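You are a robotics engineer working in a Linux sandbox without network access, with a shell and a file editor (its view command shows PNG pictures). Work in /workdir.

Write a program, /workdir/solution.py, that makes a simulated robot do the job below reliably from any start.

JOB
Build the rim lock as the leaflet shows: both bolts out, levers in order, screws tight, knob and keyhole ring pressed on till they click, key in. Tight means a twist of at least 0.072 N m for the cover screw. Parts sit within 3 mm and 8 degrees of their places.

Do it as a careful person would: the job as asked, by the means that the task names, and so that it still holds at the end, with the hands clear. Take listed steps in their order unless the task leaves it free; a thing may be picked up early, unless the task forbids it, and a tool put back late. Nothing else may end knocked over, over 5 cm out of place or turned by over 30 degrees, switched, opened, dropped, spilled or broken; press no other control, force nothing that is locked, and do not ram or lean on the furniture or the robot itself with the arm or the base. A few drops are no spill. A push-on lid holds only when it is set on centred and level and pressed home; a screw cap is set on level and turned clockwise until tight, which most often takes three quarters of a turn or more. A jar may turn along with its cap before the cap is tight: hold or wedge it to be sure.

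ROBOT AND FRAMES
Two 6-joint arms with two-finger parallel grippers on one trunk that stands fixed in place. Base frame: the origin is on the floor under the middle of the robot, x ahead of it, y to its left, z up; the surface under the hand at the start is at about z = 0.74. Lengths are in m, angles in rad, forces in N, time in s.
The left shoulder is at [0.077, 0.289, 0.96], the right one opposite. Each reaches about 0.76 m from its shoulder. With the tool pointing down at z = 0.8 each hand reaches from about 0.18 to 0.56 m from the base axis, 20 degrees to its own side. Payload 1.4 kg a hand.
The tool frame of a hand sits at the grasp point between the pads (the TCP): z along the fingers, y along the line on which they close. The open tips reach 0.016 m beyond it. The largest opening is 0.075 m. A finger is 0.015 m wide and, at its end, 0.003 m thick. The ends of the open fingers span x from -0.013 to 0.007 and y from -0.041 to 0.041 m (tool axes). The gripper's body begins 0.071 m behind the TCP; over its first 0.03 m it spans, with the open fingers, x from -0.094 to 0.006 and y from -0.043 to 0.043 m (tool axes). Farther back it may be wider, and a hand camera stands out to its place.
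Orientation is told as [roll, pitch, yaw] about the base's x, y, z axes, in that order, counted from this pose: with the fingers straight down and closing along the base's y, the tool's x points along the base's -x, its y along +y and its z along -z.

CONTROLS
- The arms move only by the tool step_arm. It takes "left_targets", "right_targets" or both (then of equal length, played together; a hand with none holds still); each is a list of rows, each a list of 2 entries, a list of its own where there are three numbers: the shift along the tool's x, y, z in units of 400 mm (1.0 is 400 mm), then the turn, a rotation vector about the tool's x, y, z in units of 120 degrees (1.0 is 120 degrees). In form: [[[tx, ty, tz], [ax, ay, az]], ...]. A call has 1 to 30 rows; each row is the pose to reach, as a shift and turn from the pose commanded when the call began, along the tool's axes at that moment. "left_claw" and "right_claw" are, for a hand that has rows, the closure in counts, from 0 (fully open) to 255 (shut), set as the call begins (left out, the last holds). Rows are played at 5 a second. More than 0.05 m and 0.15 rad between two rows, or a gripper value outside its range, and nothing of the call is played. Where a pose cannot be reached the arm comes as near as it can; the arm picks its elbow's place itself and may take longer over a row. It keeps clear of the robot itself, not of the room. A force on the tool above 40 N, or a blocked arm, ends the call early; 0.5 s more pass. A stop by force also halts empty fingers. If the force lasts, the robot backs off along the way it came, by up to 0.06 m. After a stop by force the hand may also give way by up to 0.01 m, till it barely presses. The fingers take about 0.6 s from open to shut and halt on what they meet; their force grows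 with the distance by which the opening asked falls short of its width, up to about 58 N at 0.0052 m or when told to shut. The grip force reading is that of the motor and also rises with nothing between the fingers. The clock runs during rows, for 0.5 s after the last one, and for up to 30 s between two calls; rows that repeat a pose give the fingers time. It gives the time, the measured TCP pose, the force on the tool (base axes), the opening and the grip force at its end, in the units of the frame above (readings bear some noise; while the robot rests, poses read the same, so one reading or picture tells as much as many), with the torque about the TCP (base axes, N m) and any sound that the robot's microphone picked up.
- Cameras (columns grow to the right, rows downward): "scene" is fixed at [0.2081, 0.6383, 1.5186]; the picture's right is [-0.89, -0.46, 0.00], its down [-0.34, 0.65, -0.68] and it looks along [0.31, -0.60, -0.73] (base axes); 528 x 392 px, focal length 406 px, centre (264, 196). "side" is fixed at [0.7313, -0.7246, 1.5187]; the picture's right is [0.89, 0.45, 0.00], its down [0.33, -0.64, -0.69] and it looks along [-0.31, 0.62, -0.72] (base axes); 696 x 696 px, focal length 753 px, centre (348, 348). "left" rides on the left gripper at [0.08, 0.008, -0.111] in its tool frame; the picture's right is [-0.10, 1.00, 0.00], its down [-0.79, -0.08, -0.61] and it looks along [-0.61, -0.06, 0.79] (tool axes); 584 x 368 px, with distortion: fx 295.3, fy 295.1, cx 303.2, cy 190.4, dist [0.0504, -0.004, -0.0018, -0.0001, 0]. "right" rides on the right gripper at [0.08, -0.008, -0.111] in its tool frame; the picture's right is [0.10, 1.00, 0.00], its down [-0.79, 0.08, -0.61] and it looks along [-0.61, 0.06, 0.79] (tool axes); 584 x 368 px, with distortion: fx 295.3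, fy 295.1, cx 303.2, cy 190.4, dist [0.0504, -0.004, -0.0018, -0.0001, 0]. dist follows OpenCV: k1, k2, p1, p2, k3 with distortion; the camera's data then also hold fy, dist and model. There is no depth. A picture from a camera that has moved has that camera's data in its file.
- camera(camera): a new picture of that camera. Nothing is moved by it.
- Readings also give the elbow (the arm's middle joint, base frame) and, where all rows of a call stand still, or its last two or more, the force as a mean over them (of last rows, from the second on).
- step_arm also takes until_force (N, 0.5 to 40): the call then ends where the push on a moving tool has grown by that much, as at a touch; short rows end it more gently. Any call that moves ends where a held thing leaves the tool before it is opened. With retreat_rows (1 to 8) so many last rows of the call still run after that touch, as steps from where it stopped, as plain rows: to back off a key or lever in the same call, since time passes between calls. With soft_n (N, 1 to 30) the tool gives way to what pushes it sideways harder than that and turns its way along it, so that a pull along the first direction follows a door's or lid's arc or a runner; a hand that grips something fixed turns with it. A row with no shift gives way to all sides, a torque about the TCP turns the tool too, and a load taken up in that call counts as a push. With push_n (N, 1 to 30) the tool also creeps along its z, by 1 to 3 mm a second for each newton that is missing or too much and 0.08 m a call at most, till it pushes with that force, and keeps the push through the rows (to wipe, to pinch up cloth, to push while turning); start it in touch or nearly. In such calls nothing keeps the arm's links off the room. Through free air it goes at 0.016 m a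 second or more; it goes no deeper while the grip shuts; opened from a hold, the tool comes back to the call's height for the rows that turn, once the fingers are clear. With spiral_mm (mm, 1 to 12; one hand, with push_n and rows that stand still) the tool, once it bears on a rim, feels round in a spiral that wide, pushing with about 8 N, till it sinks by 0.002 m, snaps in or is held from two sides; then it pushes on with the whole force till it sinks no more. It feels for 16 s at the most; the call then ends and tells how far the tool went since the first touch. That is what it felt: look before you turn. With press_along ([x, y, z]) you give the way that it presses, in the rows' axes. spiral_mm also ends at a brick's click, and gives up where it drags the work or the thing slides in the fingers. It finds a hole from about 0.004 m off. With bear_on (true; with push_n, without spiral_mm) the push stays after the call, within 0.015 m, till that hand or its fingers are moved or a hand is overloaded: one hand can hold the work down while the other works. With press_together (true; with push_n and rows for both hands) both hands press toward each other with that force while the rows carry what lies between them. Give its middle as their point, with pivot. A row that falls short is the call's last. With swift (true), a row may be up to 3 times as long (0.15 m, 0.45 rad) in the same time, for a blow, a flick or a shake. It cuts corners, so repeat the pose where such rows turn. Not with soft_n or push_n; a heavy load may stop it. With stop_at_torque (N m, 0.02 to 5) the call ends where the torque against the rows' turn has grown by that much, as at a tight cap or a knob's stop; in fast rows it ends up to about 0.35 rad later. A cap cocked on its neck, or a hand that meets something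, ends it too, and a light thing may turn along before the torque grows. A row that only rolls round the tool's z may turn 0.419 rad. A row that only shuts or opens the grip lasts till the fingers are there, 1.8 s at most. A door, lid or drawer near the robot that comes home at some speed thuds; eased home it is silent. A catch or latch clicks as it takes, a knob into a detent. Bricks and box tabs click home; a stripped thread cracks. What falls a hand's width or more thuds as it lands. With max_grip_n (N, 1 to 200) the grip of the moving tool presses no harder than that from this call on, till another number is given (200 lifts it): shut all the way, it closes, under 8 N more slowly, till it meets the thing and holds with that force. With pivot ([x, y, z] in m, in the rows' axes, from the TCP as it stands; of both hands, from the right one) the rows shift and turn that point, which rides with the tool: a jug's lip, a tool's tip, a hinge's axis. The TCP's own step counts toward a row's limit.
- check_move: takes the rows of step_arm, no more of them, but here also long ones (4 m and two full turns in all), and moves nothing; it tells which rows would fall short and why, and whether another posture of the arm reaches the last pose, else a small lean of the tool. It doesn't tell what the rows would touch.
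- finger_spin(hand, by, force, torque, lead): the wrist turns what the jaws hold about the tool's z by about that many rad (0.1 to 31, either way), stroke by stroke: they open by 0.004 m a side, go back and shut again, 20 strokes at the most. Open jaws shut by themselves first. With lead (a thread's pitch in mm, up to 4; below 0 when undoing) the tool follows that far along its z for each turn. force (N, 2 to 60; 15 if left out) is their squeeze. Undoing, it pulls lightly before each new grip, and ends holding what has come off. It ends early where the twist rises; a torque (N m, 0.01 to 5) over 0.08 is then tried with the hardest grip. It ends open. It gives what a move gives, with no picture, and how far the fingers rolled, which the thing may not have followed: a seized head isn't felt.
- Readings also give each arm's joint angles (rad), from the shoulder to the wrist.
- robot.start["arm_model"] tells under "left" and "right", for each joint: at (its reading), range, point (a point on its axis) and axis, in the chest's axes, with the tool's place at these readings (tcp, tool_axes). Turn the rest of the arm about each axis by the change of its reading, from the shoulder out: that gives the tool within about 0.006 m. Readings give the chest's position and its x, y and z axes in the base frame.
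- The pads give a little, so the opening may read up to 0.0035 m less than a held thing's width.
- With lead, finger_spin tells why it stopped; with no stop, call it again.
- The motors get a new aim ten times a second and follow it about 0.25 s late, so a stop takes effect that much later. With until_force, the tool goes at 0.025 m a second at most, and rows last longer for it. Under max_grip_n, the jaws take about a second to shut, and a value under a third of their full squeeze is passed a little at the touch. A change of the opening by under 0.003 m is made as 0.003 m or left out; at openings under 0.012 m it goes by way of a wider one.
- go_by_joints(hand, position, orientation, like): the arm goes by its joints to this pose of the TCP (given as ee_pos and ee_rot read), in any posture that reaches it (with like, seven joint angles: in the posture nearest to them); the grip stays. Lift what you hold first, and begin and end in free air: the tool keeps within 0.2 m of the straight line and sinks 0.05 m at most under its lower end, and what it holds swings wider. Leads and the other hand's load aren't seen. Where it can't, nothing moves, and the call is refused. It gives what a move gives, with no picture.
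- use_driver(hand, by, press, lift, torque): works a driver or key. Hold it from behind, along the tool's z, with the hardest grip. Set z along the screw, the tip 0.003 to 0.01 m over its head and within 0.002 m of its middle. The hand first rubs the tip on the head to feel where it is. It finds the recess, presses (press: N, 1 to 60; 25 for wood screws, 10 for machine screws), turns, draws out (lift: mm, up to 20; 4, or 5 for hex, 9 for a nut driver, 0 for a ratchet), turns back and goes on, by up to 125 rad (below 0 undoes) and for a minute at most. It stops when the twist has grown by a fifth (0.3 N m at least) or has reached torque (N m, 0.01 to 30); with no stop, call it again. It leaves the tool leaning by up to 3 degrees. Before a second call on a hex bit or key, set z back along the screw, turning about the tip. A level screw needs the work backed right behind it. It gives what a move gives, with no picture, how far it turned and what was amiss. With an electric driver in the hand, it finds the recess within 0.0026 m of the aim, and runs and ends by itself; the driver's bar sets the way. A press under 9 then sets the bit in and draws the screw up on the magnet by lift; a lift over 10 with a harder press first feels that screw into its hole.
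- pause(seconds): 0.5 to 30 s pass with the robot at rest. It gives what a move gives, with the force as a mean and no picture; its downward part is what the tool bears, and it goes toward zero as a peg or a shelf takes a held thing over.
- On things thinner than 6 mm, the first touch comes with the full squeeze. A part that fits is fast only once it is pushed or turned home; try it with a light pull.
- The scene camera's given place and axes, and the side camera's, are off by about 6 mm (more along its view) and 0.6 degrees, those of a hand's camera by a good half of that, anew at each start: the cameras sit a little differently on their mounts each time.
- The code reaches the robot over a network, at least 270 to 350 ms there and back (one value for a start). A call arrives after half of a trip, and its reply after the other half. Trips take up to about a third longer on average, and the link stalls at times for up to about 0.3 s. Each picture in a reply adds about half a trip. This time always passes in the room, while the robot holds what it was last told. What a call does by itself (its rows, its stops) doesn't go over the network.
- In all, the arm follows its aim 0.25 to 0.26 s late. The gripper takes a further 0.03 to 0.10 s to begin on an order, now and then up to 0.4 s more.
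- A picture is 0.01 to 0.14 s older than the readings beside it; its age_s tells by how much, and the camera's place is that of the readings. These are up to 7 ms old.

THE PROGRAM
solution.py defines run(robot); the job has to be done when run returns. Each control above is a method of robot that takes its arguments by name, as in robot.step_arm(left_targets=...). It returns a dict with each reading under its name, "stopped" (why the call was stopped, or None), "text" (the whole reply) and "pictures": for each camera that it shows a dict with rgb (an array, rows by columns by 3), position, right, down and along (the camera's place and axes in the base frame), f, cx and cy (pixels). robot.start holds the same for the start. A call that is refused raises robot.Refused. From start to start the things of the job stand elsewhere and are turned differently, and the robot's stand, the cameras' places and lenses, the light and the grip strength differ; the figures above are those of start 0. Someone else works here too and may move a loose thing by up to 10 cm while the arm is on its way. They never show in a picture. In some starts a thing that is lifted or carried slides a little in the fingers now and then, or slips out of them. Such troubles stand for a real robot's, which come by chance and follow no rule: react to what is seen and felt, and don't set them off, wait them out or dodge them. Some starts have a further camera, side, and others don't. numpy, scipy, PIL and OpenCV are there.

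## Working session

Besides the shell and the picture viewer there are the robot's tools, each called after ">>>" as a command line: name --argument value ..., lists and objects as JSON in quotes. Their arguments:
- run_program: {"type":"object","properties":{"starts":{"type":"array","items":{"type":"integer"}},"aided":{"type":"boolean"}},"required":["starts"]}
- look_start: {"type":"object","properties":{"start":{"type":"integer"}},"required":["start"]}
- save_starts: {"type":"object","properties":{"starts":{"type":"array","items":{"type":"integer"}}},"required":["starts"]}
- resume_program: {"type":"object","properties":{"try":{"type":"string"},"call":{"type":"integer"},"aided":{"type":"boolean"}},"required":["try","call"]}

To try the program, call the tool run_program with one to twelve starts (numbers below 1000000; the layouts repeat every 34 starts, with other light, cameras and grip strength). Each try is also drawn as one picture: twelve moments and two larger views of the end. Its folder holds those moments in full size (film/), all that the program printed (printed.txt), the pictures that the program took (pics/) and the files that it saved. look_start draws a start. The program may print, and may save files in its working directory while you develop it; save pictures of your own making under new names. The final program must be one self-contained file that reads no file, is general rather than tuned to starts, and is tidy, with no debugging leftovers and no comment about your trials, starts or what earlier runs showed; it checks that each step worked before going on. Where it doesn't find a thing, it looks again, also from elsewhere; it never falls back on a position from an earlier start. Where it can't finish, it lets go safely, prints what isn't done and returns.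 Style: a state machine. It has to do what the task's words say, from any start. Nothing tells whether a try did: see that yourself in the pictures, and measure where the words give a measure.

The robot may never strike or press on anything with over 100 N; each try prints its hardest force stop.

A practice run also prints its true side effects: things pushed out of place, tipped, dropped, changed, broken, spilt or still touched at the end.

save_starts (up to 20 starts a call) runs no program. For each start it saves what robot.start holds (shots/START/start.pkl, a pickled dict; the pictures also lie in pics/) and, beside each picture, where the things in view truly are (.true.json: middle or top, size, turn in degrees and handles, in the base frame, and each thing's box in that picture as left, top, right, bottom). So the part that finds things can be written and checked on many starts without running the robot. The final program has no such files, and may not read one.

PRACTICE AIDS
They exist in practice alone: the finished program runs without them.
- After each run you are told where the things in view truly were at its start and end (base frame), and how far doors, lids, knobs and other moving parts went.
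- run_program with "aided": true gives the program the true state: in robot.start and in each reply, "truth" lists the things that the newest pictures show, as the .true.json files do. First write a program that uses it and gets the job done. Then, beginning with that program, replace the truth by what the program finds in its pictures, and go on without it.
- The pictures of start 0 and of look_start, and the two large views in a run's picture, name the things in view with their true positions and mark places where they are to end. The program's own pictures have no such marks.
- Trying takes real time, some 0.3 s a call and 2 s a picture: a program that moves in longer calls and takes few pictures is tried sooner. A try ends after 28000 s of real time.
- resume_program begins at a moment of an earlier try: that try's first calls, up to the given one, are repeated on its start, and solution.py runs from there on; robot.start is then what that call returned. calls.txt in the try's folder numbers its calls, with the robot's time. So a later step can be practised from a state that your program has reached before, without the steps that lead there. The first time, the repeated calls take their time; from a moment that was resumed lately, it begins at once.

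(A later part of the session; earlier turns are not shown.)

```bash
cd /workdir && cat src/l_job.py
```

```text
# ---------------------------------------------------------------- the job

class Job:
    """The state machine. Each state is a method that returns the next one, or None at the end."""
    PATIENCE = 12

    def __init__(self, robot):
        self.robot = robot
        self.bench = Bench([Arm(robot, side) for side in ("right", "left")])
        self.part = self.plan = self.hold = None
        self.last_seen = np.array([400.0, 0.0, TABLE])
        self.setbacks = 0

    def step(self, state):
        """Runs one state. A setback leads to recovery, and too many with one part to giving up."""
        try:
            return state()
        except (Setback, ValueError, self.robot.Refused) as setback:
            print(f"{state.__name__}: {setback}")
            self.setbacks += 1
            return self.recover if self.setbacks <= self.PATIENCE else self.give_up

    @property
    def home(self):
        return self.bench.case.where @ self.part.home

    @property
    def leniency(self):
        """With each setback, a little less has to show of a part for it to count as seen."""
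        return max(0.9 ** self.setbacks, 0.6)

    # ---- getting hold of a part

    def survey(self):
        for arm in self.bench.arms:
            arm.park()
        self.bench.survey()
        return self.next_part

    def next_part(self):
        self.part = next((part for part in self.bench.parts if not part.fitted), None)
        return self.finish if not self.part else self.find if self.part.where is None else self.choose

    def sighted(self, view):
        """Corrects the pose of the lying part by a close picture, and tells whether that shows it."""
        part = self.part
        doubt = sigmas((1.5, 1.5, 1), (2, 2, 3)) if part.tumbled else sigmas((1.5, 1.5, 0.5), (0.3, 0.3, 3))
        yaws = [0] if part.is_round(part.where) else steps(9, 3)
        score, where = track(self.bench.match([view], part, part.where), part.at_rest(part.where), pose(part.middle),
                             doubt, (steps(7, 1), steps(7, 1), [0], [0], [0], yaws))
        if score > self.leniency * part.least_score:
            part.where = where
        return part.where is where

    def confirm(self, view):
        if not self.sighted(view):
            raise Setback(f"the {self.part.name} is not where it was")

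    def choose(self):
        self.plan = Planner(self.bench, self.part).best()
        if not np.isfinite(self.plan.cost):
            raise Setback(f"no hand can get at the {self.part.name}")
        return self.pick if self.plan.drag is None else self.drag

    def drag(self):
        arm, part, grip = self.bench.use(self.plan.arm), self.part, self.plan.grip
        arm.set_opening(grip.width)
        arm.travel(shifted(part.where @ grip.tool, 20 * Z))
        self.confirm(arm.look())
        arm.move(shifted(part.where @ grip.tool, 3 * Z), 4.0)
        arm.drag(self.plan.drag)
        part.where = shifted(part.where, self.plan.drag)
        self.setbacks += 1
        return self.find if self.setbacks <= self.PATIENCE else self.give_up

    def pick(self):
        arm, part, grip = self.bench.use(self.plan.arm), self.part, self.plan.grip
        way = way_in(part.where @ grip.tool)
        arm.set_opening(grip.width + grip.slack + 6)
        arm.travel(shifted(part.where @ grip.tool, 45 * way))
        self.confirm(arm.look())
        arm.set_opening(grip.width + grip.slack)
        arm.ease(shifted(part.where @ grip.tool, 18 * way))
        self.confirm(arm.look())
        arm.land(part.where @ grip.tool, way, 12, hand_at(part.where @ grip.tool, grip.width)[:, 2].min() < TABLE + 1)
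        self.take_hold(arm, grip, part.where)
        self.hold.inspect(arm.look())
        arm.move(shifted(arm.tool, 45 * Z), 8.0)
        self.see_held()
        return self.fit if self.plan.stop is None else self.hand_over if self.plan.taker else self.set_down

    def take_hold(self, arm, grip, where):
        hold = Hold(self.bench, arm, self.part, grip, where)
        if not hold.firm:
            raise Setback(f"the fingers missed the {self.part.name}")
        self.hold = hold

    def see_held(self):
        """Looks at the part in the fingers, and returns the picture."""
        view = self.hold.arm.look()
        if not self.hold.firm or self.hold.inspect(view) < 0.8 * self.leniency * self.part.least_score:
            raise Setback(f"the {self.part.name} is not in the fingers as it should be")
        return view

    def let_go(self, way):
        hold, self.hold = self.hold, None
        hold.let_go(way)

    def set_down(self):
        hold, stop, part = self.hold, self.plan.stop, self.part
        self.bench.use(hold.arm).travel(hold.tool_for(shifted(stop, 35 * Z)))
        hold.inspect(hold.arm.look())
        hold.arm.ease(*[hold.tool_for(shifted(stop, height * Z)) for height in (7, 5, 3, 1, 0, -1, -1.5)], force=0.6)
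        self.let_go(40 * way_in(hold.arm.tool))
        part.lay(part.where, 5)
        return self.choose if self.sighted(hold.arm.look()) else self.find

    def hand_over(self):
        giving, taker, grip, part = self.hold, self.plan.taker, self.plan.taker_grip, self.part
        giver = giving.arm
        giver.travel(giving.tool_for(self.plan.stop))
        self.see_held()
        taker.set_opening(grip.width + grip.slack)
        where = giving.where
        taker.travel(where @ grip.tool @ pose(-45 * Z))
        fingers = [(shape, giver.tool @ place) for shape, place in hand_shapes(giver.opening)]
        for back in (18, 0):
            match = Match([taker.look()], part.shape, fingers, part.cue)
            frame = pose(apply(where, part.shape.centre), taker.tool[:3, :3])
            _, where = track(match, where, frame, sigmas(1.2, 1), (steps(5, 1), steps(5, 1), [0], [0], [0], steps(3, 3)))
            taker.land(where @ grip.tool @ pose(-back * Z), -taker.tool[:3, 2], 10)
        self.take_hold(taker, grip, where)
        giving.let_go(-45 * giver.tool[:3, 2])
        giver.park()
        self.see_held()
        return self.fit

    # ---- putting it in

    def sight_home(self):
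        view = self.see_held()
        return self.bench.sight_lock(view, (self.part.shape, self.hold.where)) @ self.part.home

    def fit(self):
        hold, part, arm = self.hold, self.part, self.hold.arm
        if not Planner(self.bench, part).face_home(hold):
            raise Setback(f"the {part.name} sits badly in the fingers")
        arm.travel(hold.tool_for(shifted(self.home, Z * (part.entry + 18))))
        home = self.sight_home()
        for _ in range(4):
            arm.ease(hold.tool_for(shifted(home, Z * (part.entry + 7))))
            home = self.sight_home()
            if hold.feel_in(home):
                if part.slides:
                    hold.line_up(home)
                self.let_go(Z * (part.entry + 22))
                part.where = shifted(self.home, Z * (4 if part.finish == "screw" else 0))
                return self.fasten
        raise Setback(f"the {part.name} would not go in")

    def fasten(self):
        if self.part.fast or not self.part.finish:
            return self.check
        return self.screw_down if self.part.finish == "screw" else self.press_home

    def press_home(self):
        part = self.part
        plan = Planner(self.bench, part).for_pressing()
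        if not np.isfinite(plan.cost):
            raise Setback(f"no hand can press the {part.name} on")
        arm, grip = self.bench.use(plan.arm), plan.grip
        arm.set_opening(grip.width + grip.slack)
        arm.travel(shifted(self.home @ grip.tool, 25 * Z))
        home = shifted(self.bench.sight_lock(arm.look()) @ part.home, Z)
        arm.land(home @ grip.tool, Z, 12)
        self.take_hold(arm, grip, home)
        arm.press()
        if not arm.clicked:
            raise Setback(f"the {part.name} did not click")
        self.let_go(Z * (part.entry + 22))
        return self.check

    def screw_down(self):
        spinner = Spinner(self.bench, self.part)
        height = spinner.measure()
        for _ in range(7):
            spinner.run_down(max(height, 1.0))
            height = spinner.measure()
            if height < 2 and spinner.tighten():
                self.part.fast = True
                return self.check
        raise Setback(f"the {self.part.name} would not tighten")

    def check(self):
        hunt = Hunt(self.bench, self.part, self.leniency)
        if not hunt.at_home():
            raise Setback(f"the {self.part.name} is not seen in its place")
        return self.accept(hunt)

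    def accept(self, hunt):
        """Notes the part as fitted, and how the lock looks with it."""
        self.part.where, self.part.fitted = self.home, True
        self.bench.lock_views = [hunt.revisit(before).keep(self.bench.things) for before in self.bench.lock_views]
        self.plan, self.setbacks = None, 0
        return self.next_part

    # ---- setbacks

    def recover(self):
        """Gets the empty hands clear. A part that is still held is set down, and any other is looked for."""
        if self.plan:
            self.part.failed_grips += [grip.tool for grip in (self.plan.grip, self.plan.taker_grip) if grip]
            self.plan = None
        if self.hold:
            self.hold.arm.take(self.robot.pause(seconds=1))
            if not self.hold.firm:
                self.part.where, self.hold = self.hold.where, None
        for arm in self.bench.arms:
            if not arm.parked and not (self.hold and self.hold.arm is arm):
                arm.withdraw()
        if self.part:
            return self.put_back if self.hold else self.find
        return self.next_part if self.bench.lock_views else self.survey

    def put_back(self):
        self.plan = Plan(stop=Planner(self.bench, self.part).way_down(self.hold))
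        return self.set_down

    def find(self):
        part = self.part
        if part.where is not None:
            self.last_seen = part.middle
        hunt = Hunt(self.bench, part, self.leniency)
        if not hunt.find(self.last_seen):
            raise Setback(f"the {part.name} was not found")
        if not part.is_in(self.home):
            return self.choose
        return self.fasten if part.finish and not part.fast else self.accept(hunt)

    def give_up(self):
        """Sets down what is held, gets the hands clear and says what is left to do."""
        if self.hold and self.step(self.put_back) == self.set_down:
            self.step(self.set_down)
        self.hold = None
        self.step(self.recover)
        self.step(self.finish)
        print("Not done:", ", ".join(part.name for part in self.bench.parts if not part.fitted) or "parking the hands")

    def finish(self):
        for arm in self.bench.arms:
            arm.park()


def run(robot):
    job = Job(robot)
    state = job.survey
    while state:
        state = job.step(state)
```

```bash
cd /workdir && cat src/i_bench.py src/k_hunt.py
```

```text
# ---------------------------------------------------------------- what is known of the bench

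class Bench:
    """The things on the bench, where they are, and the pictures that tell so."""
    HEADROOM, CLOSE = 22, (200, 230, 270, 340, 420)
    SPOTS = np.array(list(itertools.product(range(210, 820, 20), range(-530, 540, 20), [TABLE])))

    def __init__(self, arms):
        self.arms = arms
        self.case, self.rack, self.stand, self.driver = fixtures()
        self.parts = [*works(), *trim()]
        self.named = {part.name: part for part in self.parts}
        self.things = [self.case, self.rack, self.stand, self.driver, *self.parts]
        self.views, self.bench_views, self.lock_views = [], [], []
        self.rounds = 0
        self.clutter = None

    def others(self, *things):
        return [(other.shape, other.where) for other in self.things if other.where is not None and other not in things]

    def over_lock(self, point, margin):
        return all(np.abs(apply(inv(self.case.where), point)[:2]) < np.add((75, 56), margin))

    def match(self, views, part, where):
        """A match for a part near a pose, by the cue that shows its edges best there."""
        cue = "shade" if self.over_lock(apply(where, part.shape.centre), 5) else part.cue
        return Match(views, part.shape, self.others(part), cue)

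    def roof(self, points):
        """The height of whatever stands on the bench beneath or beside each point."""
        heights = self.clutter.roof(points)
        for shape, where in self.others():
            corners = apply(where, np.vstack(shape.corners))
            near = ((points > corners.min(0) - 20) & (points < corners.max(0) + 20))[..., :2].all(-1)
            heights[near] = np.maximum(heights[near], corners[:, 2].max())
        return heights

    def leaflet_gap(self, points):
        return self.clutter.leaflet_gap(points)

    def use(self, arm):
        """Gets the other arm out of the way of this one."""
        for other in self.arms:
            if other is not arm:
                other.park()
        return arm

    def look_at(self, spot, distances=CLOSE):
        """A picture of a spot from the hand that can see it from most nearly above."""
        def awkwardness(arm):
            tools, flaws = arm.vantages(spot, distances)
            return (flaws + 0.05 * arm.effort(tools)).min(initial=np.inf)
        return self.use(min(self.arms, key=awkwardness)).look_at(spot, distances)

    def look_twice(self, spot, distances=CLOSE):
        """Two pictures of a spot from well apart, or none if it is out of reach."""
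        (_, tools), arm = min(((arm.stereo(spot, distances), arm) for arm in self.arms), key=lambda pair: pair[0][0])
        return [self.look_from(arm, tool) for tool in tools]

    def look_from(self, arm, tool):
        self.use(arm).open_wide()
        arm.travel(tool)
        return arm.look()

    # ---- surveying

    def look_round(self):
        """Takes pictures till every spot of the bench has been in plain sight, each time from other places."""
        rng, views, wanted = np.random.default_rng(self.rounds), [], np.ones(len(self.SPOTS), np.float32)
        self.rounds += 1
        for arm in self.arms:
            self.use(arm).open_wide()
            own = arm.sign * self.SPOTS[:, 1] > 0
            tools = np.concatenate([rng.permutation(arm.vantages(spot, [340])[0])[:12] for spot in rng.choice(self.SPOTS[own], 200)])
            clarities, chosen = clarity(arm.look(), tools @ arm.mount, self.SPOTS), []
            while (gains := np.minimum(clarities, wanted) @ (own * wanted ** 2)).max() > 1.5:
                chosen.append(gains.argmax())
                wanted = np.maximum(wanted - clarities[chosen[-1]], 0)
            while chosen:
                views.append(self.look_from(arm, tools[chosen.pop(arm.effort(tools[chosen]).argmin())]))
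        return views

    def calibrate(self, sightings):
        adjust(self.arms, sightings)
        for view in self.views:
            view.arm.place(view)

    def settle_case(self, sightings):
        """Calibrates on the largest group of sightings of the case that agree."""
        poses = [sighting.view.camera @ sighting.seen for sighting in sightings]
        agree = np.array([[np.linalg.norm((a - b)[:3, 3]) < 50 and angle_between(a, b) < 15 for b in poses] for a in poses])
        best = np.argmax(agree @ [sighting.score for sighting in sightings])
        self.case.where = poses[best]
        self.calibrate(list(itertools.compress(sightings, agree[best])))

    def survey(self):
        """Finds the case, measures the arms against it, and then finds everything else."""
        self.bench_views = self.look_round()
        self.views += self.bench_views
        for arm in self.arms:
            own = [view for view in self.views if view.arm is arm]
            arm.find_eye([view.picture for view in own])
            for view in own:
                arm.place(view)
        self.views += [self.look_at(place[:3, 3], [380]) for _, place in likely_places(self.case, pose(), self.views, [], 1)]
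        sightings = list(filter(None, (first_sighting(self.case, view) for view in self.views)))
        if not sightings:
            raise Setback("the lock case was not found")
        self.settle_case(sightings)
        for arm in self.arms[::-1]:
            for tool in varied_vantages(arm, self.case.middle, 6):
                self.views.append(self.look_from(arm, tool))
                sightings += filter(None, [first_sighting(self.case, self.views[-1])])
        self.settle_case(sightings)
        plain = [part for part in self.parts if part.colour != "steel"]
        things = [self.rack, self.stand, *sorted(plain, key=lambda part: -part.shape.radius)]
        for _ in range(2):
            for thing in things:
                self.locate(thing, self.views)
            self.calibrate([sighting for view in self.views for thing in (self.case, *things)
                            if thing.where is not None and (sighting := next_sighting(thing, view, self.others(thing)))])
        self.locate(self.driver, self.views)
        self.named["spindle"].where = None if self.stand.where is None else shifted(self.stand.where, Z * 4)
        for name in ("key", "spring", "first screw", "second screw"):
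            self.identify(self.named[name], self.views)
        self.clutter = Clutter(self.views, self.others())
        for arm in self.arms:
            arm.ground = self
        self.lock_views = [self.register(view) for view in self.look_twice(self.case.middle, (230, 260))]
        for view in self.views + self.lock_views:
            view.keep(self.things)

    def sightings(self, thing, views):
        """The places at which some pictures may show a thing, as (likelihood, pose), the likeliest first."""
        for rest in thing.rests:
            bottom = TABLE + apply(rest, np.vstack(thing.shape.corners))[:, 2].min()
            found = search(thing, rest, views, self.others(thing) if bottom < TABLE + 10 else self.others(thing, self.rack))
            if found and found[0][0] > 0.4 * thing.least_score:
                return found
        return []

    def locate(self, thing, views):
        """Looks for a thing in some pictures, and tells how likely it is to lie where it was found."""
        likelihood, where = (self.sightings(thing, views) or [(0, None)])[0]
        thing.where, thing.tumbled = where if likelihood > thing.least_score / 2 else None, False
        return likelihood

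    def identify(self, part, views):
        """Locates a part with close looks at its likeliest places, since from afar a stain or a glint may pass for it."""
        part.where = None
        for _, where in self.sightings(part, views)[:4]:
            views += self.look_twice(apply(where, part.shape.centre))
            if self.locate(part, views) > 0.5 * part.least_score + 0.12:
                break
        return part.where is not None

    def sight_lock(self, view, *in_front):
        """The case's pose as a close picture has it."""
        cover = self.named["cover"]
        anchor, place = (cover, cover.home) if cover.fitted else (self.case, pose())
        match = Match([view], anchor.shape, [*self.others(anchor), *in_front])
        _, found = track(match, anchor.where, pose(anchor.middle), sigmas((1.5, 1.5, 0.6), (0.3, 0.3, 0.7)),
                         (steps(6, 1), steps(6, 1), [0], [0], [0], steps(2, 1)))
        return found @ inv(place)

    def register(self, view):
        """Corrects a picture's camera so that it shows the case where that is known to be."""
        view.camera = self.case.where @ inv(self.sight_lock(view)) @ view.camera
        return view


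class Clutter:
    """Where the table bears something that is none of the known things."""
    HEIGHT, LAYER = 28, 12

    def __init__(self, views, known):
        chart = Chart(views, TABLE + 3, known, "table")
        x, y = np.moveaxis(chart.cells[..., :2], -1, 0)
        taken = ndimage.binary_opening(chart.looks[0] < -0.5, np.ones((4, 4)))
        leaflet = ndimage.binary_opening(taken & (x > LEAFLET_FOOT) & (np.abs(y) < 500), np.ones((12, 50)))
        foot = ndimage.minimum_filter1d(np.where(leaflet, x, np.inf).min(0), 25)
        heights = np.where(leaflet, np.minimum((x - foot) / LEAFLET_SLOPE, LEAFLET_TOP), -1)
        heights[-1] = LEAFLET_TOP
        self.low = chart.low
        self.distances = np.array([ndimage.distance_transform_edt(~solid).astype(np.float16) * Chart.CELL for solid in (
            taken, *[heights >= level for level in range(0, LEAFLET_TOP + 1, self.LAYER)])])

    def _at(self, layers, points):
        cells = np.clip(np.rint((points[..., :2] - self.low) / Chart.CELL), 0, np.array(self.distances.shape[1:]) - 1)
        return self.distances[(layers, *np.moveaxis(cells.astype(int), -1, 0))]

    def gap(self, points):
        return np.maximum(self._at(0, points), points[..., 2] - TABLE - self.HEIGHT)

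    def roof(self, points):
        tall = np.where(points[..., 0] > LEAFLET_FOOT + 80, 100, self.HEIGHT + 10)
        return TABLE + np.where(self._at(0, points) < 20, tall, 10)

    def leaflet_gap(self, points):
        """How far points stay from the leaflet that leans at the back of the bench."""
        up = points[..., 2] - TABLE
        return np.maximum(self._at(1 + up.clip(0, LEAFLET_TOP).astype(int) // self.LAYER, points), up - LEAFLET_TOP)


# ---------------------------------------------------------------- looking for a part that has gone astray

def novelty(view, before):
    """From 0 to 1, how much each pixel differs from an earlier picture from the same place, shadows aside."""
    now = view.tints(0.9)
    then = sample(before.tints(0.9), before.project(view.ground(TABLE + 20)))
    then += np.median((now - then)[::4, ::4], axis=(0, 1))
    low, high = (spread(then, np.ones((3, 3), np.uint8)) for spread in (cv2.erode, cv2.dilate))
    change = np.maximum(np.maximum(now - high, (low - now) * np.float32([0.25, 1, 1])), 0)
    return ramp(np.linalg.norm(change / (0.2, 0.06, 0.06), axis=2), 0.4, 1.1)


def jostled(poses, centre, spread, rng):
    """The poses, each shifted and turned at random about a point of the thing."""
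    twists = rng.normal(size=(len(poses), 6)) * spread * (rng.random((len(poses), 6)) < 0.6)
    result = poses.copy()
    result[:, :3, :3] = rot(twists[:, 3:]) @ poses[:, :3, :3]
    result[:, :3, 3] += twists[:, :3] + (poses - result)[:, :3, :3] @ centre
    return result


class Hunt:
    """Looks for a part that may lie anywhere and anyhow, by its colour and by what has changed on the bench."""
    POINTS = 300

    def __init__(self, bench, part, leniency=1.0):
        self.bench, self.part, self.leniency = bench, part, leniency
        self.views, self.revisited, self.tried = [], {}, []

    # ---- pictures

    def add(self, view, before=None):
        """Works out, from -1 to 1, how much each pixel of a picture speaks for the part."""
        bench, part = self.bench, self.part
        view.materials = materials(view)
        table, free, own = (view.materials[name] / np.float32(255) for name in ("table", "free", part.colour))
        table *= 1 - own * (part.colour == "green")
        unlike = [thing for thing in bench.things if part.colour in ("red", "green", "blue") or (
            thing is not bench.case and part.colour in ("brass", "yellow") and thing.colour in ("dark", "steel"))]
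        known = silhouette(view, bench.others(part), 2) | (bench.clutter.gap(view.ground(TABLE + 3)) < 3)
        pro, con = np.where(known, own * ~silhouette(view, bench.others(part, *unlike), 2), 1 - table), table
        if before:
            stale = [(thing.shape, then) for thing, then in before.scene.items()
                     if then is not None and (thing is part or not np.array_equal(then, thing.where))]
            stale += [(thing.shape, thing.where) for thing, then in before.scene.items()
                      if thing.where is not None and thing is not part and not np.array_equal(then, thing.where)]
            fresh, changed = ~silhouette(view, stale, 3), novelty(view, before)
            pro = np.where(fresh, changed * (1 - table), pro)
            con = np.maximum(con, fresh * (1 - 0.7 * own))
        view.signs = (free * (pro - (1 - pro) * con)).astype(np.float32)
        view.materials["sought"] = (127.5 + 127.5 * view.signs).astype(np.uint8)
        self.views.append(view)
        return view

    def revisit(self, before):
        if before not in self.revisited:
            view = self.bench.look_from(before.arm, before.arm.true_pose(before.reading))
            self.revisited[before] = self.add(self.bench.register(view) if before in self.bench.lock_views else view, before)
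        return self.revisited[before]

    # ---- poses

    def agreement(self, views, where):
        """From -1 to 1, how much the pixels that a pose covers speak for the part."""
        points, others = apply(where, (self.part.mark or self.part.shape).some(self.POINTS)), self.bench.others(self.part)
        signs = np.concatenate([sample(view.signs, view.project(points))[view.sees(points + Z, others)] for view in views])
        return signs.sum() / (len(signs) + 10)

    def room(self, points):
        return np.minimum(gaps(points, self.bench.others(self.part)), points[..., 2] - TABLE)

    def likelihood(self, views, poses):
        """How well each pose covers the signs of the part, and rests on something without sinking into it."""
        shape = self.part.shape
        points = apply_each(poses, shape.some(self.POINTS))
        cell, covered = 1.3 * np.sqrt(shape.area / self.POINTS), 0.0
        for view in views:
            uv = view.project(points)
            size = cell * view.focal[0] / np.linalg.norm(points[0, 0] - view.eye)
            cells = (uv // size).astype(int) % 32 @ (32, 1) + 1024 * np.arange(len(poses))[:, None]
            covered += (sample(view.signs, uv) / np.bincount(cells.ravel())[cells]).sum(1)
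        room = self.room(points[:, :100] + Z)
        return covered * cell ** 2 / (shape.area / 4 * len(views)) - 2 * (room < 0).mean(1) - 0.03 * room.min(1).clip(2)

    def rough_poses(self, views, spot):
        """A few unlike poses near a spot that suit the signs, by random search."""
        part, shape, rng = self.part, self.part.shape, np.random.default_rng(0)
        square = np.tile(Rotation.create_group("O").as_matrix(), (100, 1, 1))
        turns = np.concatenate([Rotation.random(1200, random_state=0).as_matrix(),
                                spun(2, rng.uniform(0, 2 * np.pi, len(square)))[:, :3, :3] @ square])
        poses = np.array([lying(shape, r, TABLE) for r in turns])
        poses[:, :2, 3] += spot[:2] + rng.normal(size=(len(poses), 2)) * (4 + shape.radius / 5)
        poses[:, 2, 3] += rng.uniform(-0.3, 1, len(poses)).clip(0) * min(self.bench.roof(spot[None])[0] - TABLE, 45)
        scores = np.concatenate([self.likelihood(views, some) for some in np.array_split(poses, 4)])
        for count, scale in zip(np.geomspace(120, 24, 22).astype(int), np.geomspace(1, 0.1, 22)):
            best = np.argsort(-scores)[:count]
            tries = jostled(np.repeat(poses[best], 9, 0), shape.centre, scale * sigmas(6 + shape.radius / 6, 25), rng)
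            tries[::9] = poses[best]
            results = self.likelihood(views, tries).reshape(count, 9)
            poses, scores = tries[results.argmax(1) + 9 * np.arange(count)], results.max(1)
        unlike = []
        for where in poses[np.argsort(-scores)]:
            if all(np.dot(part.apart(where, other), (3, 1)) > 14 for other in unlike):
                unlike.append(where)
        middle = pose(shape.centre)
        flips = [unlike[0] @ middle @ pose(r=turn(axis, 180)) @ inv(middle) for axis in (X, Y, Z)]
        return unlike[:6] + flips

    def settled(self, views, where):
        """Slides a pose along the line of sight till it rests on something, since pictures tell distances poorly."""
        points, slides = apply(where, self.part.shape.skin), steps(10, 0.5)
        sight = unit(sum(unit(view.eye - points.mean(0)) for view in views))
        room = self.room(points + slides[:, None, None] * sight).min(1)
        return shifted(where, sight * slides[np.argmin(np.abs(room - 0.3).clip(0.6) + np.abs(slides) / 4)])

    def polished(self, views, where):
        """Score and mean pose of the fits to each picture by itself, since each camera may be a little off."""
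        centre = self.part.shape.centre
        matches = [self.bench.match([view], self.part, where) for view in views]
        fits = [match.refine(where, pose(apply(where, centre)), sigmas((1.5, 1.5, 0.5), 1.5)) for match in matches]
        twist = np.mean([twist_between(where, fit, centre) for fit in fits], axis=0)
        return np.mean([match.score(fit) for match, fit in zip(matches, fits)]), nudged(where, twist, apply(where, centre))

    def fit(self, views, guess):
        match, frame = self.bench.match(views, self.part, guess), pose(apply(guess, self.part.shape.centre), guess[:3, :3])
        swing = steps(1, 1) * min(8.0, 200 / self.part.shape.radius)
        found = match.search(guess, frame, *[steps(3, 1.5)] * 3, swing, swing, swing)
        found = match.refine(match.refine(found, frame, sigmas(2, 4)), frame, sigmas(2, 4), (1, 0.7, 0.7))
        resting, floating = self.polished(views, self.settled(views, found)), self.polished(views, found)
        return resting if resting[0] > 0.85 * floating[0] else floating

    def convincing(self, score, agreement):
        return score > self.leniency * self.part.least_score and agreement > self.leniency * 0.3 - 0.2

    def examine(self, spot):
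        """Takes a close look at a spot, and tells whether the part is there."""
        bench, part = self.bench, self.part
        self.tried.append(spot)
        close = [self.add(bench.register(view) if bench.over_lock(spot, 70) else view) for view in bench.look_twice(spot)]
        if not close:
            return False
        if bench.over_lock(spot, 40):
            close += map(self.revisit, bench.lock_views)
        views = list(dict.fromkeys(close + best_views(list(self.revisited.values()), part.shape, pose(spot), [], 2)))
        home, guesses = bench.case.where @ part.home, self.rough_poses(views, spot)
        guesses += [home] if bench.over_lock(spot, 0) else [part.nearest_rest(guess) for guess in guesses[:1] + guesses[-3:]]
        fits = [self.fit(close, guess) for guess in guesses]
        merits = ([score + 0.06 * (part.rests_at(where, 3) or part.apart(where, home)[0] < 3) for score, where in fits]
                  + 0.2 * self.likelihood(views, np.array([where for _, where in fits])))
        score, where = fits[merits.argmax()]
        if not self.convincing(score, self.agreement(views, where)):
            return False
        part.lay(where, 2.5)
        return True

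    # ---- searches

    def suspects(self, last):
        """The spots at which the pictures show signs of the part, the likeliest first."""
        shape, chart = self.part.shape, Chart(self.revisited.values(), TABLE + 12, [], "sought")
        size = (3 + shape.radius / 2.5) / Chart.CELL
        shares = cv2.GaussianBlur(chart.looks[0].clip(0), (0, 0), size) * 2 * np.pi * (size * Chart.CELL) ** 2 / (shape.area / 6)
        peaks = (shares == ndimage.maximum_filter(shares, int(3 * size))) & (shares > 0.15)
        ranks = np.abs(np.log(shares[peaks])) + np.linalg.norm((chart.cells[peaks] - last)[:, :2], axis=1) / 150
        return [spot for spot in chart.cells[peaks][np.argsort(ranks)]
                if all(np.linalg.norm(spot - other) > 15 for other in self.tried)]

    def search(self, befores, last):
        for before in befores:
            self.revisit(before)
        return any(self.examine(spot) for spot in self.suspects(last)[:3])

    def find(self, last):
        """Looks near where the part was last, then all over the bench, and then once more from other places."""
        bench, self.part.where = self.bench, None
        near = best_views(bench.bench_views, COVER, flat(*last[:2], TABLE), [], 2)
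        first = bench.lock_views + near[:1] if bench.over_lock(last, 90) else near
        if self.search(first, last) or self.search(bench.lock_views + bench.bench_views, last):
            return True
        return bench.identify(self.part, bench.look_round())

    def at_home(self):
        """Looks at the lock from two sides, and tells whether the part is in its place."""
        bench, part = self.bench, self.part
        views, home = [self.revisit(before) for before in bench.lock_views], bench.case.where @ part.home
        score, part.where = track(bench.match(views, part, home), home, pose(apply(home, part.shape.centre)),
                                  sigmas((1, 1, 1), (1.5, 1.5, 2)), (steps(6, 1), steps(6, 1), steps(3, 3), [0], [0], steps(9, 3)))
        return self.convincing(score, self.agreement(views, part.where)) and part.is_in(home)
```

```bash
cd /workdir && cat src/j_plan.py src/k_screw.py
```

```text
# ---------------------------------------------------------------- choosing hands and grips

RELEASE = 3.5
HAND = hand_points(0)
SPREAD = hand_points(1) - HAND
SIGHT = np.linspace((80, 0, -111), (15, 0, 16), 10)
MARGIN = np.clip(-HAND[:, 2] - 10, 0, 35) / 5


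def moved(tools, by):
    tools = tools.copy()
    tools[..., :3, 3] += by
    return tools


def hand_at(tools, openings):
    return apply_each(tools, HAND + SPREAD * np.asarray(openings)[..., None, None])


def spread_out(tools, costs, count):
    """Indices of up to so many cheap grips that differ in their attitudes."""
    costs, chosen = costs.copy(), []
    while len(chosen) < count and np.isfinite(costs).any():
        chosen.append(costs.argmin())
        likeness = (tools[:, :3, :3] * tools[chosen[-1], :3, :3]).sum((1, 2))
        costs += np.exp((likeness - 3) * 8)
        costs[chosen[-1]] = np.inf
    return np.array(chosen, int)


@dataclass
class Plan:
    """A hand takes a part and puts it home, or sets it down at `stop`, or holds it out there for the other.

    With `drag` it only lays a fingertip on the part and draws it that far.
    """
    cost: float = np.inf
    arm: Arm = None
    grip: Grip = None
    stop: np.ndarray = None
    taker: Arm = None
    taker_grip: Grip = None
    drag: np.ndarray = None


def cheapest(*plans):
    return min(plans, key=lambda plan: plan.cost, default=Plan())


class Planner:
    """Weighs all grips of a part by reach and clearance, for each hand and each way to its home."""
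    RELAY, HANDOVER = 3.0, 3.5
    MEETING = np.array([330.0, 0.0, TABLE + 190])

    def __init__(self, bench, part):
        self.bench, self.part, self.others = bench, part, bench.others(part)
        grips = [g for g in part.grips if (part.shape.gap(hand_at(g.tool, g.width + g.slack)) - MARGIN).min() > 0.4]
        self.grips = [Grip(twin @ g.tool, g.width, g.slack, g.cost, g.final) for twin in part.twins for g in grips]
        self.tools, self.widths, self.slacks, self.own, final = (np.array([getattr(g, key) for g in self.grips])
                                                                 for key in ("tool", "width", "slack", "cost", "final"))
        self.own += part.shunned(self.tools)
        self.home = {}
        for arm in bench.arms:
            costs = np.full(len(final), np.inf)
            costs[final] = self.home_costs(arm, self.tools[final], self.widths[final])
            self.home[arm] = np.tile(costs.reshape(len(part.twins), -1).min(0), len(part.twins))

    # ---- what a pose of the hand costs

    def reach_costs(self, arm, tools, rise):
        leeway = np.minimum(arm.leeway(tools), arm.leeway(moved(tools, rise)))
        return np.where(leeway > 2, 5 / np.maximum(leeway, 1) + 2.5 * (1 + tools[..., 2, 2]), np.inf)

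    def costs(self, arm, tools, widths, slacks, rise, most=400):
        """The cost of each pose of the hand, which comes to it from `rise` away."""
        costs = self.reach_costs(arm, tools, rise)
        ok = np.isfinite(costs) & (platform_gap(apply_each(tools, SIGHT)) > 8).all(1)
        heights = tools[ok, 2, :3] @ HAND.T + tools[ok, 2, :3] @ SPREAD.T * widths[ok, None] + tools[ok, 2, 3:]
        ok[ok] = (heights - MARGIN > TABLE - 0.6).all(1)
        rise = np.broadcast_to(rise, (len(tools), 3))
        for some in np.array_split(np.flatnonzero(ok), ok.sum() // most + 1):
            points = hand_at(tools[some], (widths + slacks)[some])
            free = ((self.bench.leaflet_gap(points) > MARGIN) & (platform_gap(points) > 25)).all(1)
            room = np.min([(gaps(points + share * rise[some, None], self.others) - MARGIN).min(1)
                           for share in (0, 0.2, 0.5)], axis=0)
            cluttered = (self.bench.clutter.gap(points) < MARGIN + 1).mean(1)
            costs[some] += np.where(free & (room > 0), np.maximum(3 - room, 0) ** 2 / 4, np.inf) + 4 * np.sqrt(cluttered)
        return np.where(ok, costs, np.inf)

    def home_costs(self, arm, tools, widths, lift=0.0):
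        home = shifted(self.bench.case.where @ self.part.home, Z * (self.part.drop + lift))
        steepness = unit(apply_each(home @ tools, SIGHT[:1])[:, 0] - apply(home, self.part.tip))[:, 2]
        return self.costs(arm, home @ tools, widths, RELEASE, Z * (self.part.entry + 15)) + 2 * (1 - steepness)

    def pick_costs(self, arm, where, among=slice(None)):
        tools = where @ self.tools[among]
        return self.costs(arm, tools, self.widths[among], self.slacks[among], 30 * way_in(tools)) + self.own[among]

    def down_costs(self, arm, places, tools, widths):
        """What it costs to set the part down in some grips, and by how much it falls as the fingers touch first."""
        falls = np.maximum(TABLE - hand_at(places @ tools, widths)[..., 2].min(1), 0)
        return self.costs(arm, moved(places @ tools, falls[:, None] * Z), widths, 8, 35 * Z) + falls / 3, falls

    # ---- the ways home

    def without_stop(self, picks):
        plans = []
        for arm, costs in picks.items():
            g = np.argmin(costs + self.home[arm])
            plans.append(Plan(costs[g] + self.home[arm][g], arm, self.grips[g]))
        return cheapest(*plans)

    def handovers(self, arm, among):
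        """For each of some grips, the best plan that passes the part on to the other hand."""
        taker = next(other for other in self.bench.arms if other is not arm)
        onward = self.home[taker] + self.own
        takes = spread_out(self.tools, onward, 40)
        attitudes = Rotation.random(700, random_state=0).as_matrix()
        stops = np.array([pose(self.MEETING - r @ self.part.shape.centre, r) for r in attitudes])
        give, take = (self.reach_costs(a, t := stops[:, None] @ self.tools[k], -45 * t[..., :3, 2])
                      + 3 * np.maximum(a.sign * t[..., 1, 2] + 0.4, 0) for a, k in ((arm, among), (taker, takes)))
        plans = []
        for column, g in enumerate(among):
            giver = [(shape, self.tools[g] @ where) for shape, where in hand_shapes(self.widths[g] + RELEASE)]
            room = np.min([(gaps(hand_at(self.tools[takes] @ pose(-Z * back), (self.widths + self.slacks)[takes]), giver)
                            - MARGIN).min(1, initial=99) for back in (0, 15)], axis=0)
            total = give[:, column, None] + take + onward[takes] + np.where(room > 0.5, 3 / np.maximum(room, 0.5), np.inf)
            plans.append(Plan())
            if np.isfinite(total).any():
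                stop, t = np.unravel_index(total.argmin(), total.shape)
                plans[-1] = Plan(total.min() + self.HANDOVER, arm, self.grips[g], stops[stop], taker, self.grips[takes[t]])
        return plans

    def with_handover(self, picks):
        plans = []
        for arm, costs in picks.items():
            among = spread_out(self.tools, costs, 25)
            for g, plan in zip(among, self.handovers(arm, among)):
                plan.cost += costs[g]
                plans.append(plan)
        return cheapest(*plans)

    def free_places(self, rest):
        """Poses on the table, in one attitude, with room all round."""
        rng = np.random.default_rng(len(self.part.failed_grips))
        places = np.array([flat(x, y, TABLE, yaw) @ rest for x, y, yaw in rng.uniform((250, -400, 0), (520, 400, 360), (2500, 3))])
        points = apply_each(places, self.part.shape.some(60))
        room = np.minimum(gaps(points, self.others), self.bench.clutter.gap(points)).min(1)
        return places[(room > min(11, room.max() - 0.1)) & (points[..., 0].min(1) > 225)][:600]

    def with_relay(self, picks, rest, onward):
        """The best plan that sets the part down, in that attitude, where a hand can take it better."""
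        places = self.free_places(rest)
        upright = 3 * (1 + (rest @ self.tools)[:, 2, 2])
        firsts = {arm: spread_out(self.tools, costs + upright, 30) for arm, costs in picks.items()}
        seconds = {arm: spread_out(self.tools, costs + self.own + upright, 40) for arm, costs in onward.items()}
        rough = sum(np.min([(self.reach_costs(arm, places[:, None] @ self.tools[among], 45 * Z) + costs[arm][among])
                            .min(1, initial=np.inf) for arm, among in side.items()], axis=0)
                    for side, costs in ((firsts, picks), (seconds, onward)))
        best = Plan()
        for place in places[np.argsort(rough)[:25]]:
            again = min((self.pick_costs(arm, place, among) + onward[arm][among]).min(initial=np.inf)
                        for arm, among in seconds.items())
            for arm, among in firsts.items():
                costs, falls = self.down_costs(arm, place, self.tools[among], self.widths[among])
                total = picks[arm][among] + costs + again + self.RELAY
                if total.min(initial=np.inf) < best.cost:
                    k = total.argmin()
                    best = Plan(total[k], arm, self.grips[among[k]], shifted(place, falls[k] * Z))
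        return best

    def drags(self):
        """The shifts along the bench that have room, and what taking the part costs after each."""
        part = self.part
        points = apply(part.where, part.shape.some(80))
        among = np.flatnonzero((part.where @ self.tools)[:, 2, 2] < -0.5)
        among = among[::len(among) // 700 + 1]
        for by in (turn(Z, yaw) @ X * length for yaw in range(0, 360, 30) for length in (25, 55, 90)):
            swept = points + np.linspace(by / 6, by, 8)[:, None] + Z
            if gaps(swept, self.others).min() > 0 and self.bench.clutter.gap(swept[-1]).min() > 0 and swept[..., 0].min() > 215:
                cost = min(self.pick_costs(arm, shifted(part.where, by), among).min(initial=np.inf) for arm in self.bench.arms)
                yield by, min(cost, 20 + (part.middle + by)[0] / 50) + np.linalg.norm(by) / 40

    def with_drag(self):
        """The best plan that draws the part, under a fingertip, to where it can be taken."""
        part, plans = self.part, []
        skin = apply(part.where, part.shape.skin)
        crest = skin[skin[:, 2] > skin[:, 2].max() - 1.5]
        turns = Rotation.random(5000, random_state=len(part.failed_grips)).as_matrix()
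        drags = sorted(self.drags(), key=lambda drag: drag[1])[:5]
        for arm, opening in itertools.product(self.bench.arms, (0.0, WIDEST)):
            spot = crest[np.argmin(np.linalg.norm(crest - arm.linkage.base, axis=1)
                                   + 2 * np.linalg.norm(crest - part.middle, axis=1))]
            tips = hand_points(opening)[:20] @ np.swapaxes(turns, 1, 2)
            lowest = np.exp(tips[..., 2:].min(1, keepdims=True) - tips[..., 2:])
            tools = np.array([pose(spot - tip, r) for tip, r in zip((tips * lowest).sum(1) / lowest.sum(1), turns)])
            tools = tools[(turns[:, 2, 2] < -0.3) & (turns[:, 2, 0] < 0.6)]
            widths = np.full(len(tools), opening)
            costs = self.costs(arm, tools, widths, 0, 20 * Z) + opening / 50 + part.shunned(inv(part.where) @ tools)
            among = np.argsort(costs)[:60]
            for by, onward in drags:
                total = costs[among] + sum(self.costs(arm, moved(tools[among], share * by), widths[among], 0, 20 * Z)
                                           for share in (0.5, 1)) / 4
                tool = inv(part.where) @ tools[among[total.argmin()]]
                plans.append(Plan(total.min() + onward, arm, Grip(tool, opening, 0, 0, False), drag=by))
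        return cheapest(*plans)

    def for_pressing(self):
        """The hand and grip that take the part most nearly upright in its home."""
        home = self.bench.case.where @ self.part.home
        slants = np.degrees(np.arccos(np.clip(-(home @ self.tools)[:, 2, 2], -1, 1)))
        return self.without_stop({arm: self.pick_costs(arm, home) + slants for arm in self.bench.arms})

    def best(self):
        part = self.part
        picks = {arm: self.pick_costs(arm, part.where) for arm in self.bench.arms}
        upright = lying(part.shape, part.rests[0][:3, :3])
        plan = self.without_stop(picks)
        if plan.cost > self.RELAY + 1.5:
            plan = cheapest(plan, self.with_relay(picks, upright, self.home))
        if plan.cost > self.HANDOVER + 3:
            plan = cheapest(plan, self.with_handover(picks))
        if not np.isfinite(plan.cost):
            rest = lying(part.shape, part.where[:3, :3])
            onward = {arm: np.full(len(self.grips), np.inf) for arm in self.bench.arms}
            for arm, costs in onward.items():
                among = spread_out(self.tools, self.own + 10 * (1 + (rest @ self.tools)[:, 2, 2]), 25)
                costs[among] = [p.cost for p in self.handovers(arm, among)]
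            plan = self.with_relay(picks, rest, onward)
        return plan if np.isfinite(plan.cost) else self.with_drag()

    def face_home(self, hold):
        """Takes the held part as that of its twins which goes home best, and tells whether it can go home at all."""
        in_hands = hold.in_hand @ self.part.twins
        costs = self.home_costs(hold.arm, np.linalg.inv(in_hands), np.full(len(in_hands), hold.grip.width), 2.0)
        hold.in_hand, hold.seat = in_hands[costs.argmin()], hold.seat @ self.part.twins[costs.argmin()]
        return np.isfinite(costs.min())

    def way_down(self, hold):
        """A place on the table for a part that is in a hand, in its usual attitude if that can be."""
        for attitude in (self.part.rests[0], hold.where):
            places = self.free_places(lying(self.part.shape, attitude[:3, :3]))
            costs, falls = self.down_costs(hold.arm, places, inv(hold.in_hand), np.full(len(places), hold.arm.opening))
            if np.isfinite(costs).any():
                return shifted(places[costs.argmin()], falls[costs.argmin()] * Z)
        raise Setback(f"there is no place to set the {self.part.name} down")


# ---------------------------------------------------------------- turning a screw with the fingers

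class Spinner:
    """One hand, upright over a screw that stands in its hole."""
    YAWS = np.arange(360, -360, -7.5)
    PITCH, TIGHT = 0.7, 0.1
    OPEN, SHUT = 19.0, 6.5

    def __init__(self, bench, screw):
        self.bench, self.screw = bench, screw
        self.home = bench.case.where @ screw.home
        self.arm = bench.use(max(bench.arms, key=lambda arm: len(self.sweep(arm))))
        self.yaws = self.sweep(self.arm)
        if len(self.yaws) < 8:
            raise Setback(f"no hand can turn the {screw.name}")

    def tools(self, yaws):
        """Poses with the fingertips round the head, just above the cover."""
        return np.array([pose(apply(self.home, Z * 31), turn(Z, yaw) @ HAND_DOWN) for yaw in yaws])

    def sweep(self, arm):
        """The longest clockwise run of yaws that an arm can go through."""
        tools = self.tools(self.YAWS)
        runs, count = ndimage.label(np.minimum(arm.leeway(tools), arm.leeway(moved(tools, 18 * Z))) > 3)
        return max((self.YAWS[runs == k + 1] for k in range(count)), key=len, default=[])

    def measure(self):
        """Looks at the screw, and tells how far it stands above its seat."""
        self.arm.set_opening(self.OPEN)
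        self.arm.travel(shifted(self.tools(self.yaws)[0], 14 * Z))
        view = self.arm.look()
        self.home = self.bench.sight_lock(view) @ self.screw.home
        guess = shifted(self.home, Z * (self.screw.where - self.home)[2, 3])
        score, self.screw.where = track(Match([view], SCREW, self.bench.others(self.screw)), guess, self.home,
                                        sigmas((0.4, 0.4, 2), (3, 3, 0.1)), ([0], [0], steps(8, 1), [0], [0], [0]))
        if score < 0.22:
            raise Setback(f"the {self.screw.name} is not in its hole")
        return (self.screw.where - self.home)[2, 3]

    def run_down(self, depth):
        """Turns the screw in, stroke by stroke, by about that depth or till it grows stiff."""
        arm, tools = self.arm, self.tools(self.yaws)
        aims = arm.aims_for(tools)
        arm.land(tools[0], Z, 10)
        start = arm.aim
        for _ in range(int(depth / self.PITCH * len(self.YAWS) / 2 / len(aims)) + 1):
            start = shifted(start, 0.7 * twist_between(arm.tool, tools[0], TIPS)[:3])
            arm.set_opening(self.SHUT)
            gripped = arm.opening > self.SHUT + 0.3
            stiff = gripped and not arm.try_play(aims, stop_at_torque=self.TIGHT + 0.04)
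            arm.set_opening(self.OPEN)
            if stiff or not gripped:
                break
            arm.play([shifted(aim, 4 * Z) for aim in (*aims[::-3], start, start)], swift=True)
            arm.play([shifted(start, 2 * Z), start])
        arm.move(shifted(arm.tool, 14 * Z))

    def tighten(self):
        """Turns on with the wrist's own feel for the twist, and tells whether that rose to the full torque at once."""
        arm = self.arm
        arm.land(self.tools(self.yaws)[0], Z, 10)
        arm.take(arm.robot.finger_spin(hand=arm.side, by=2.0, force=20, torque=self.TIGHT, lead=self.PITCH))
        rolled = re.search(r"fingers rolled: (-?[\d.]+)", arm.reply["text"])
        tight = "rose to the torque" in arm.reply["text"] and bool(rolled) and abs(float(rolled[1])) < 0.8
        arm.lose_aim()
        arm.move(shifted(arm.tool, 16 * Z))
        return tight
```

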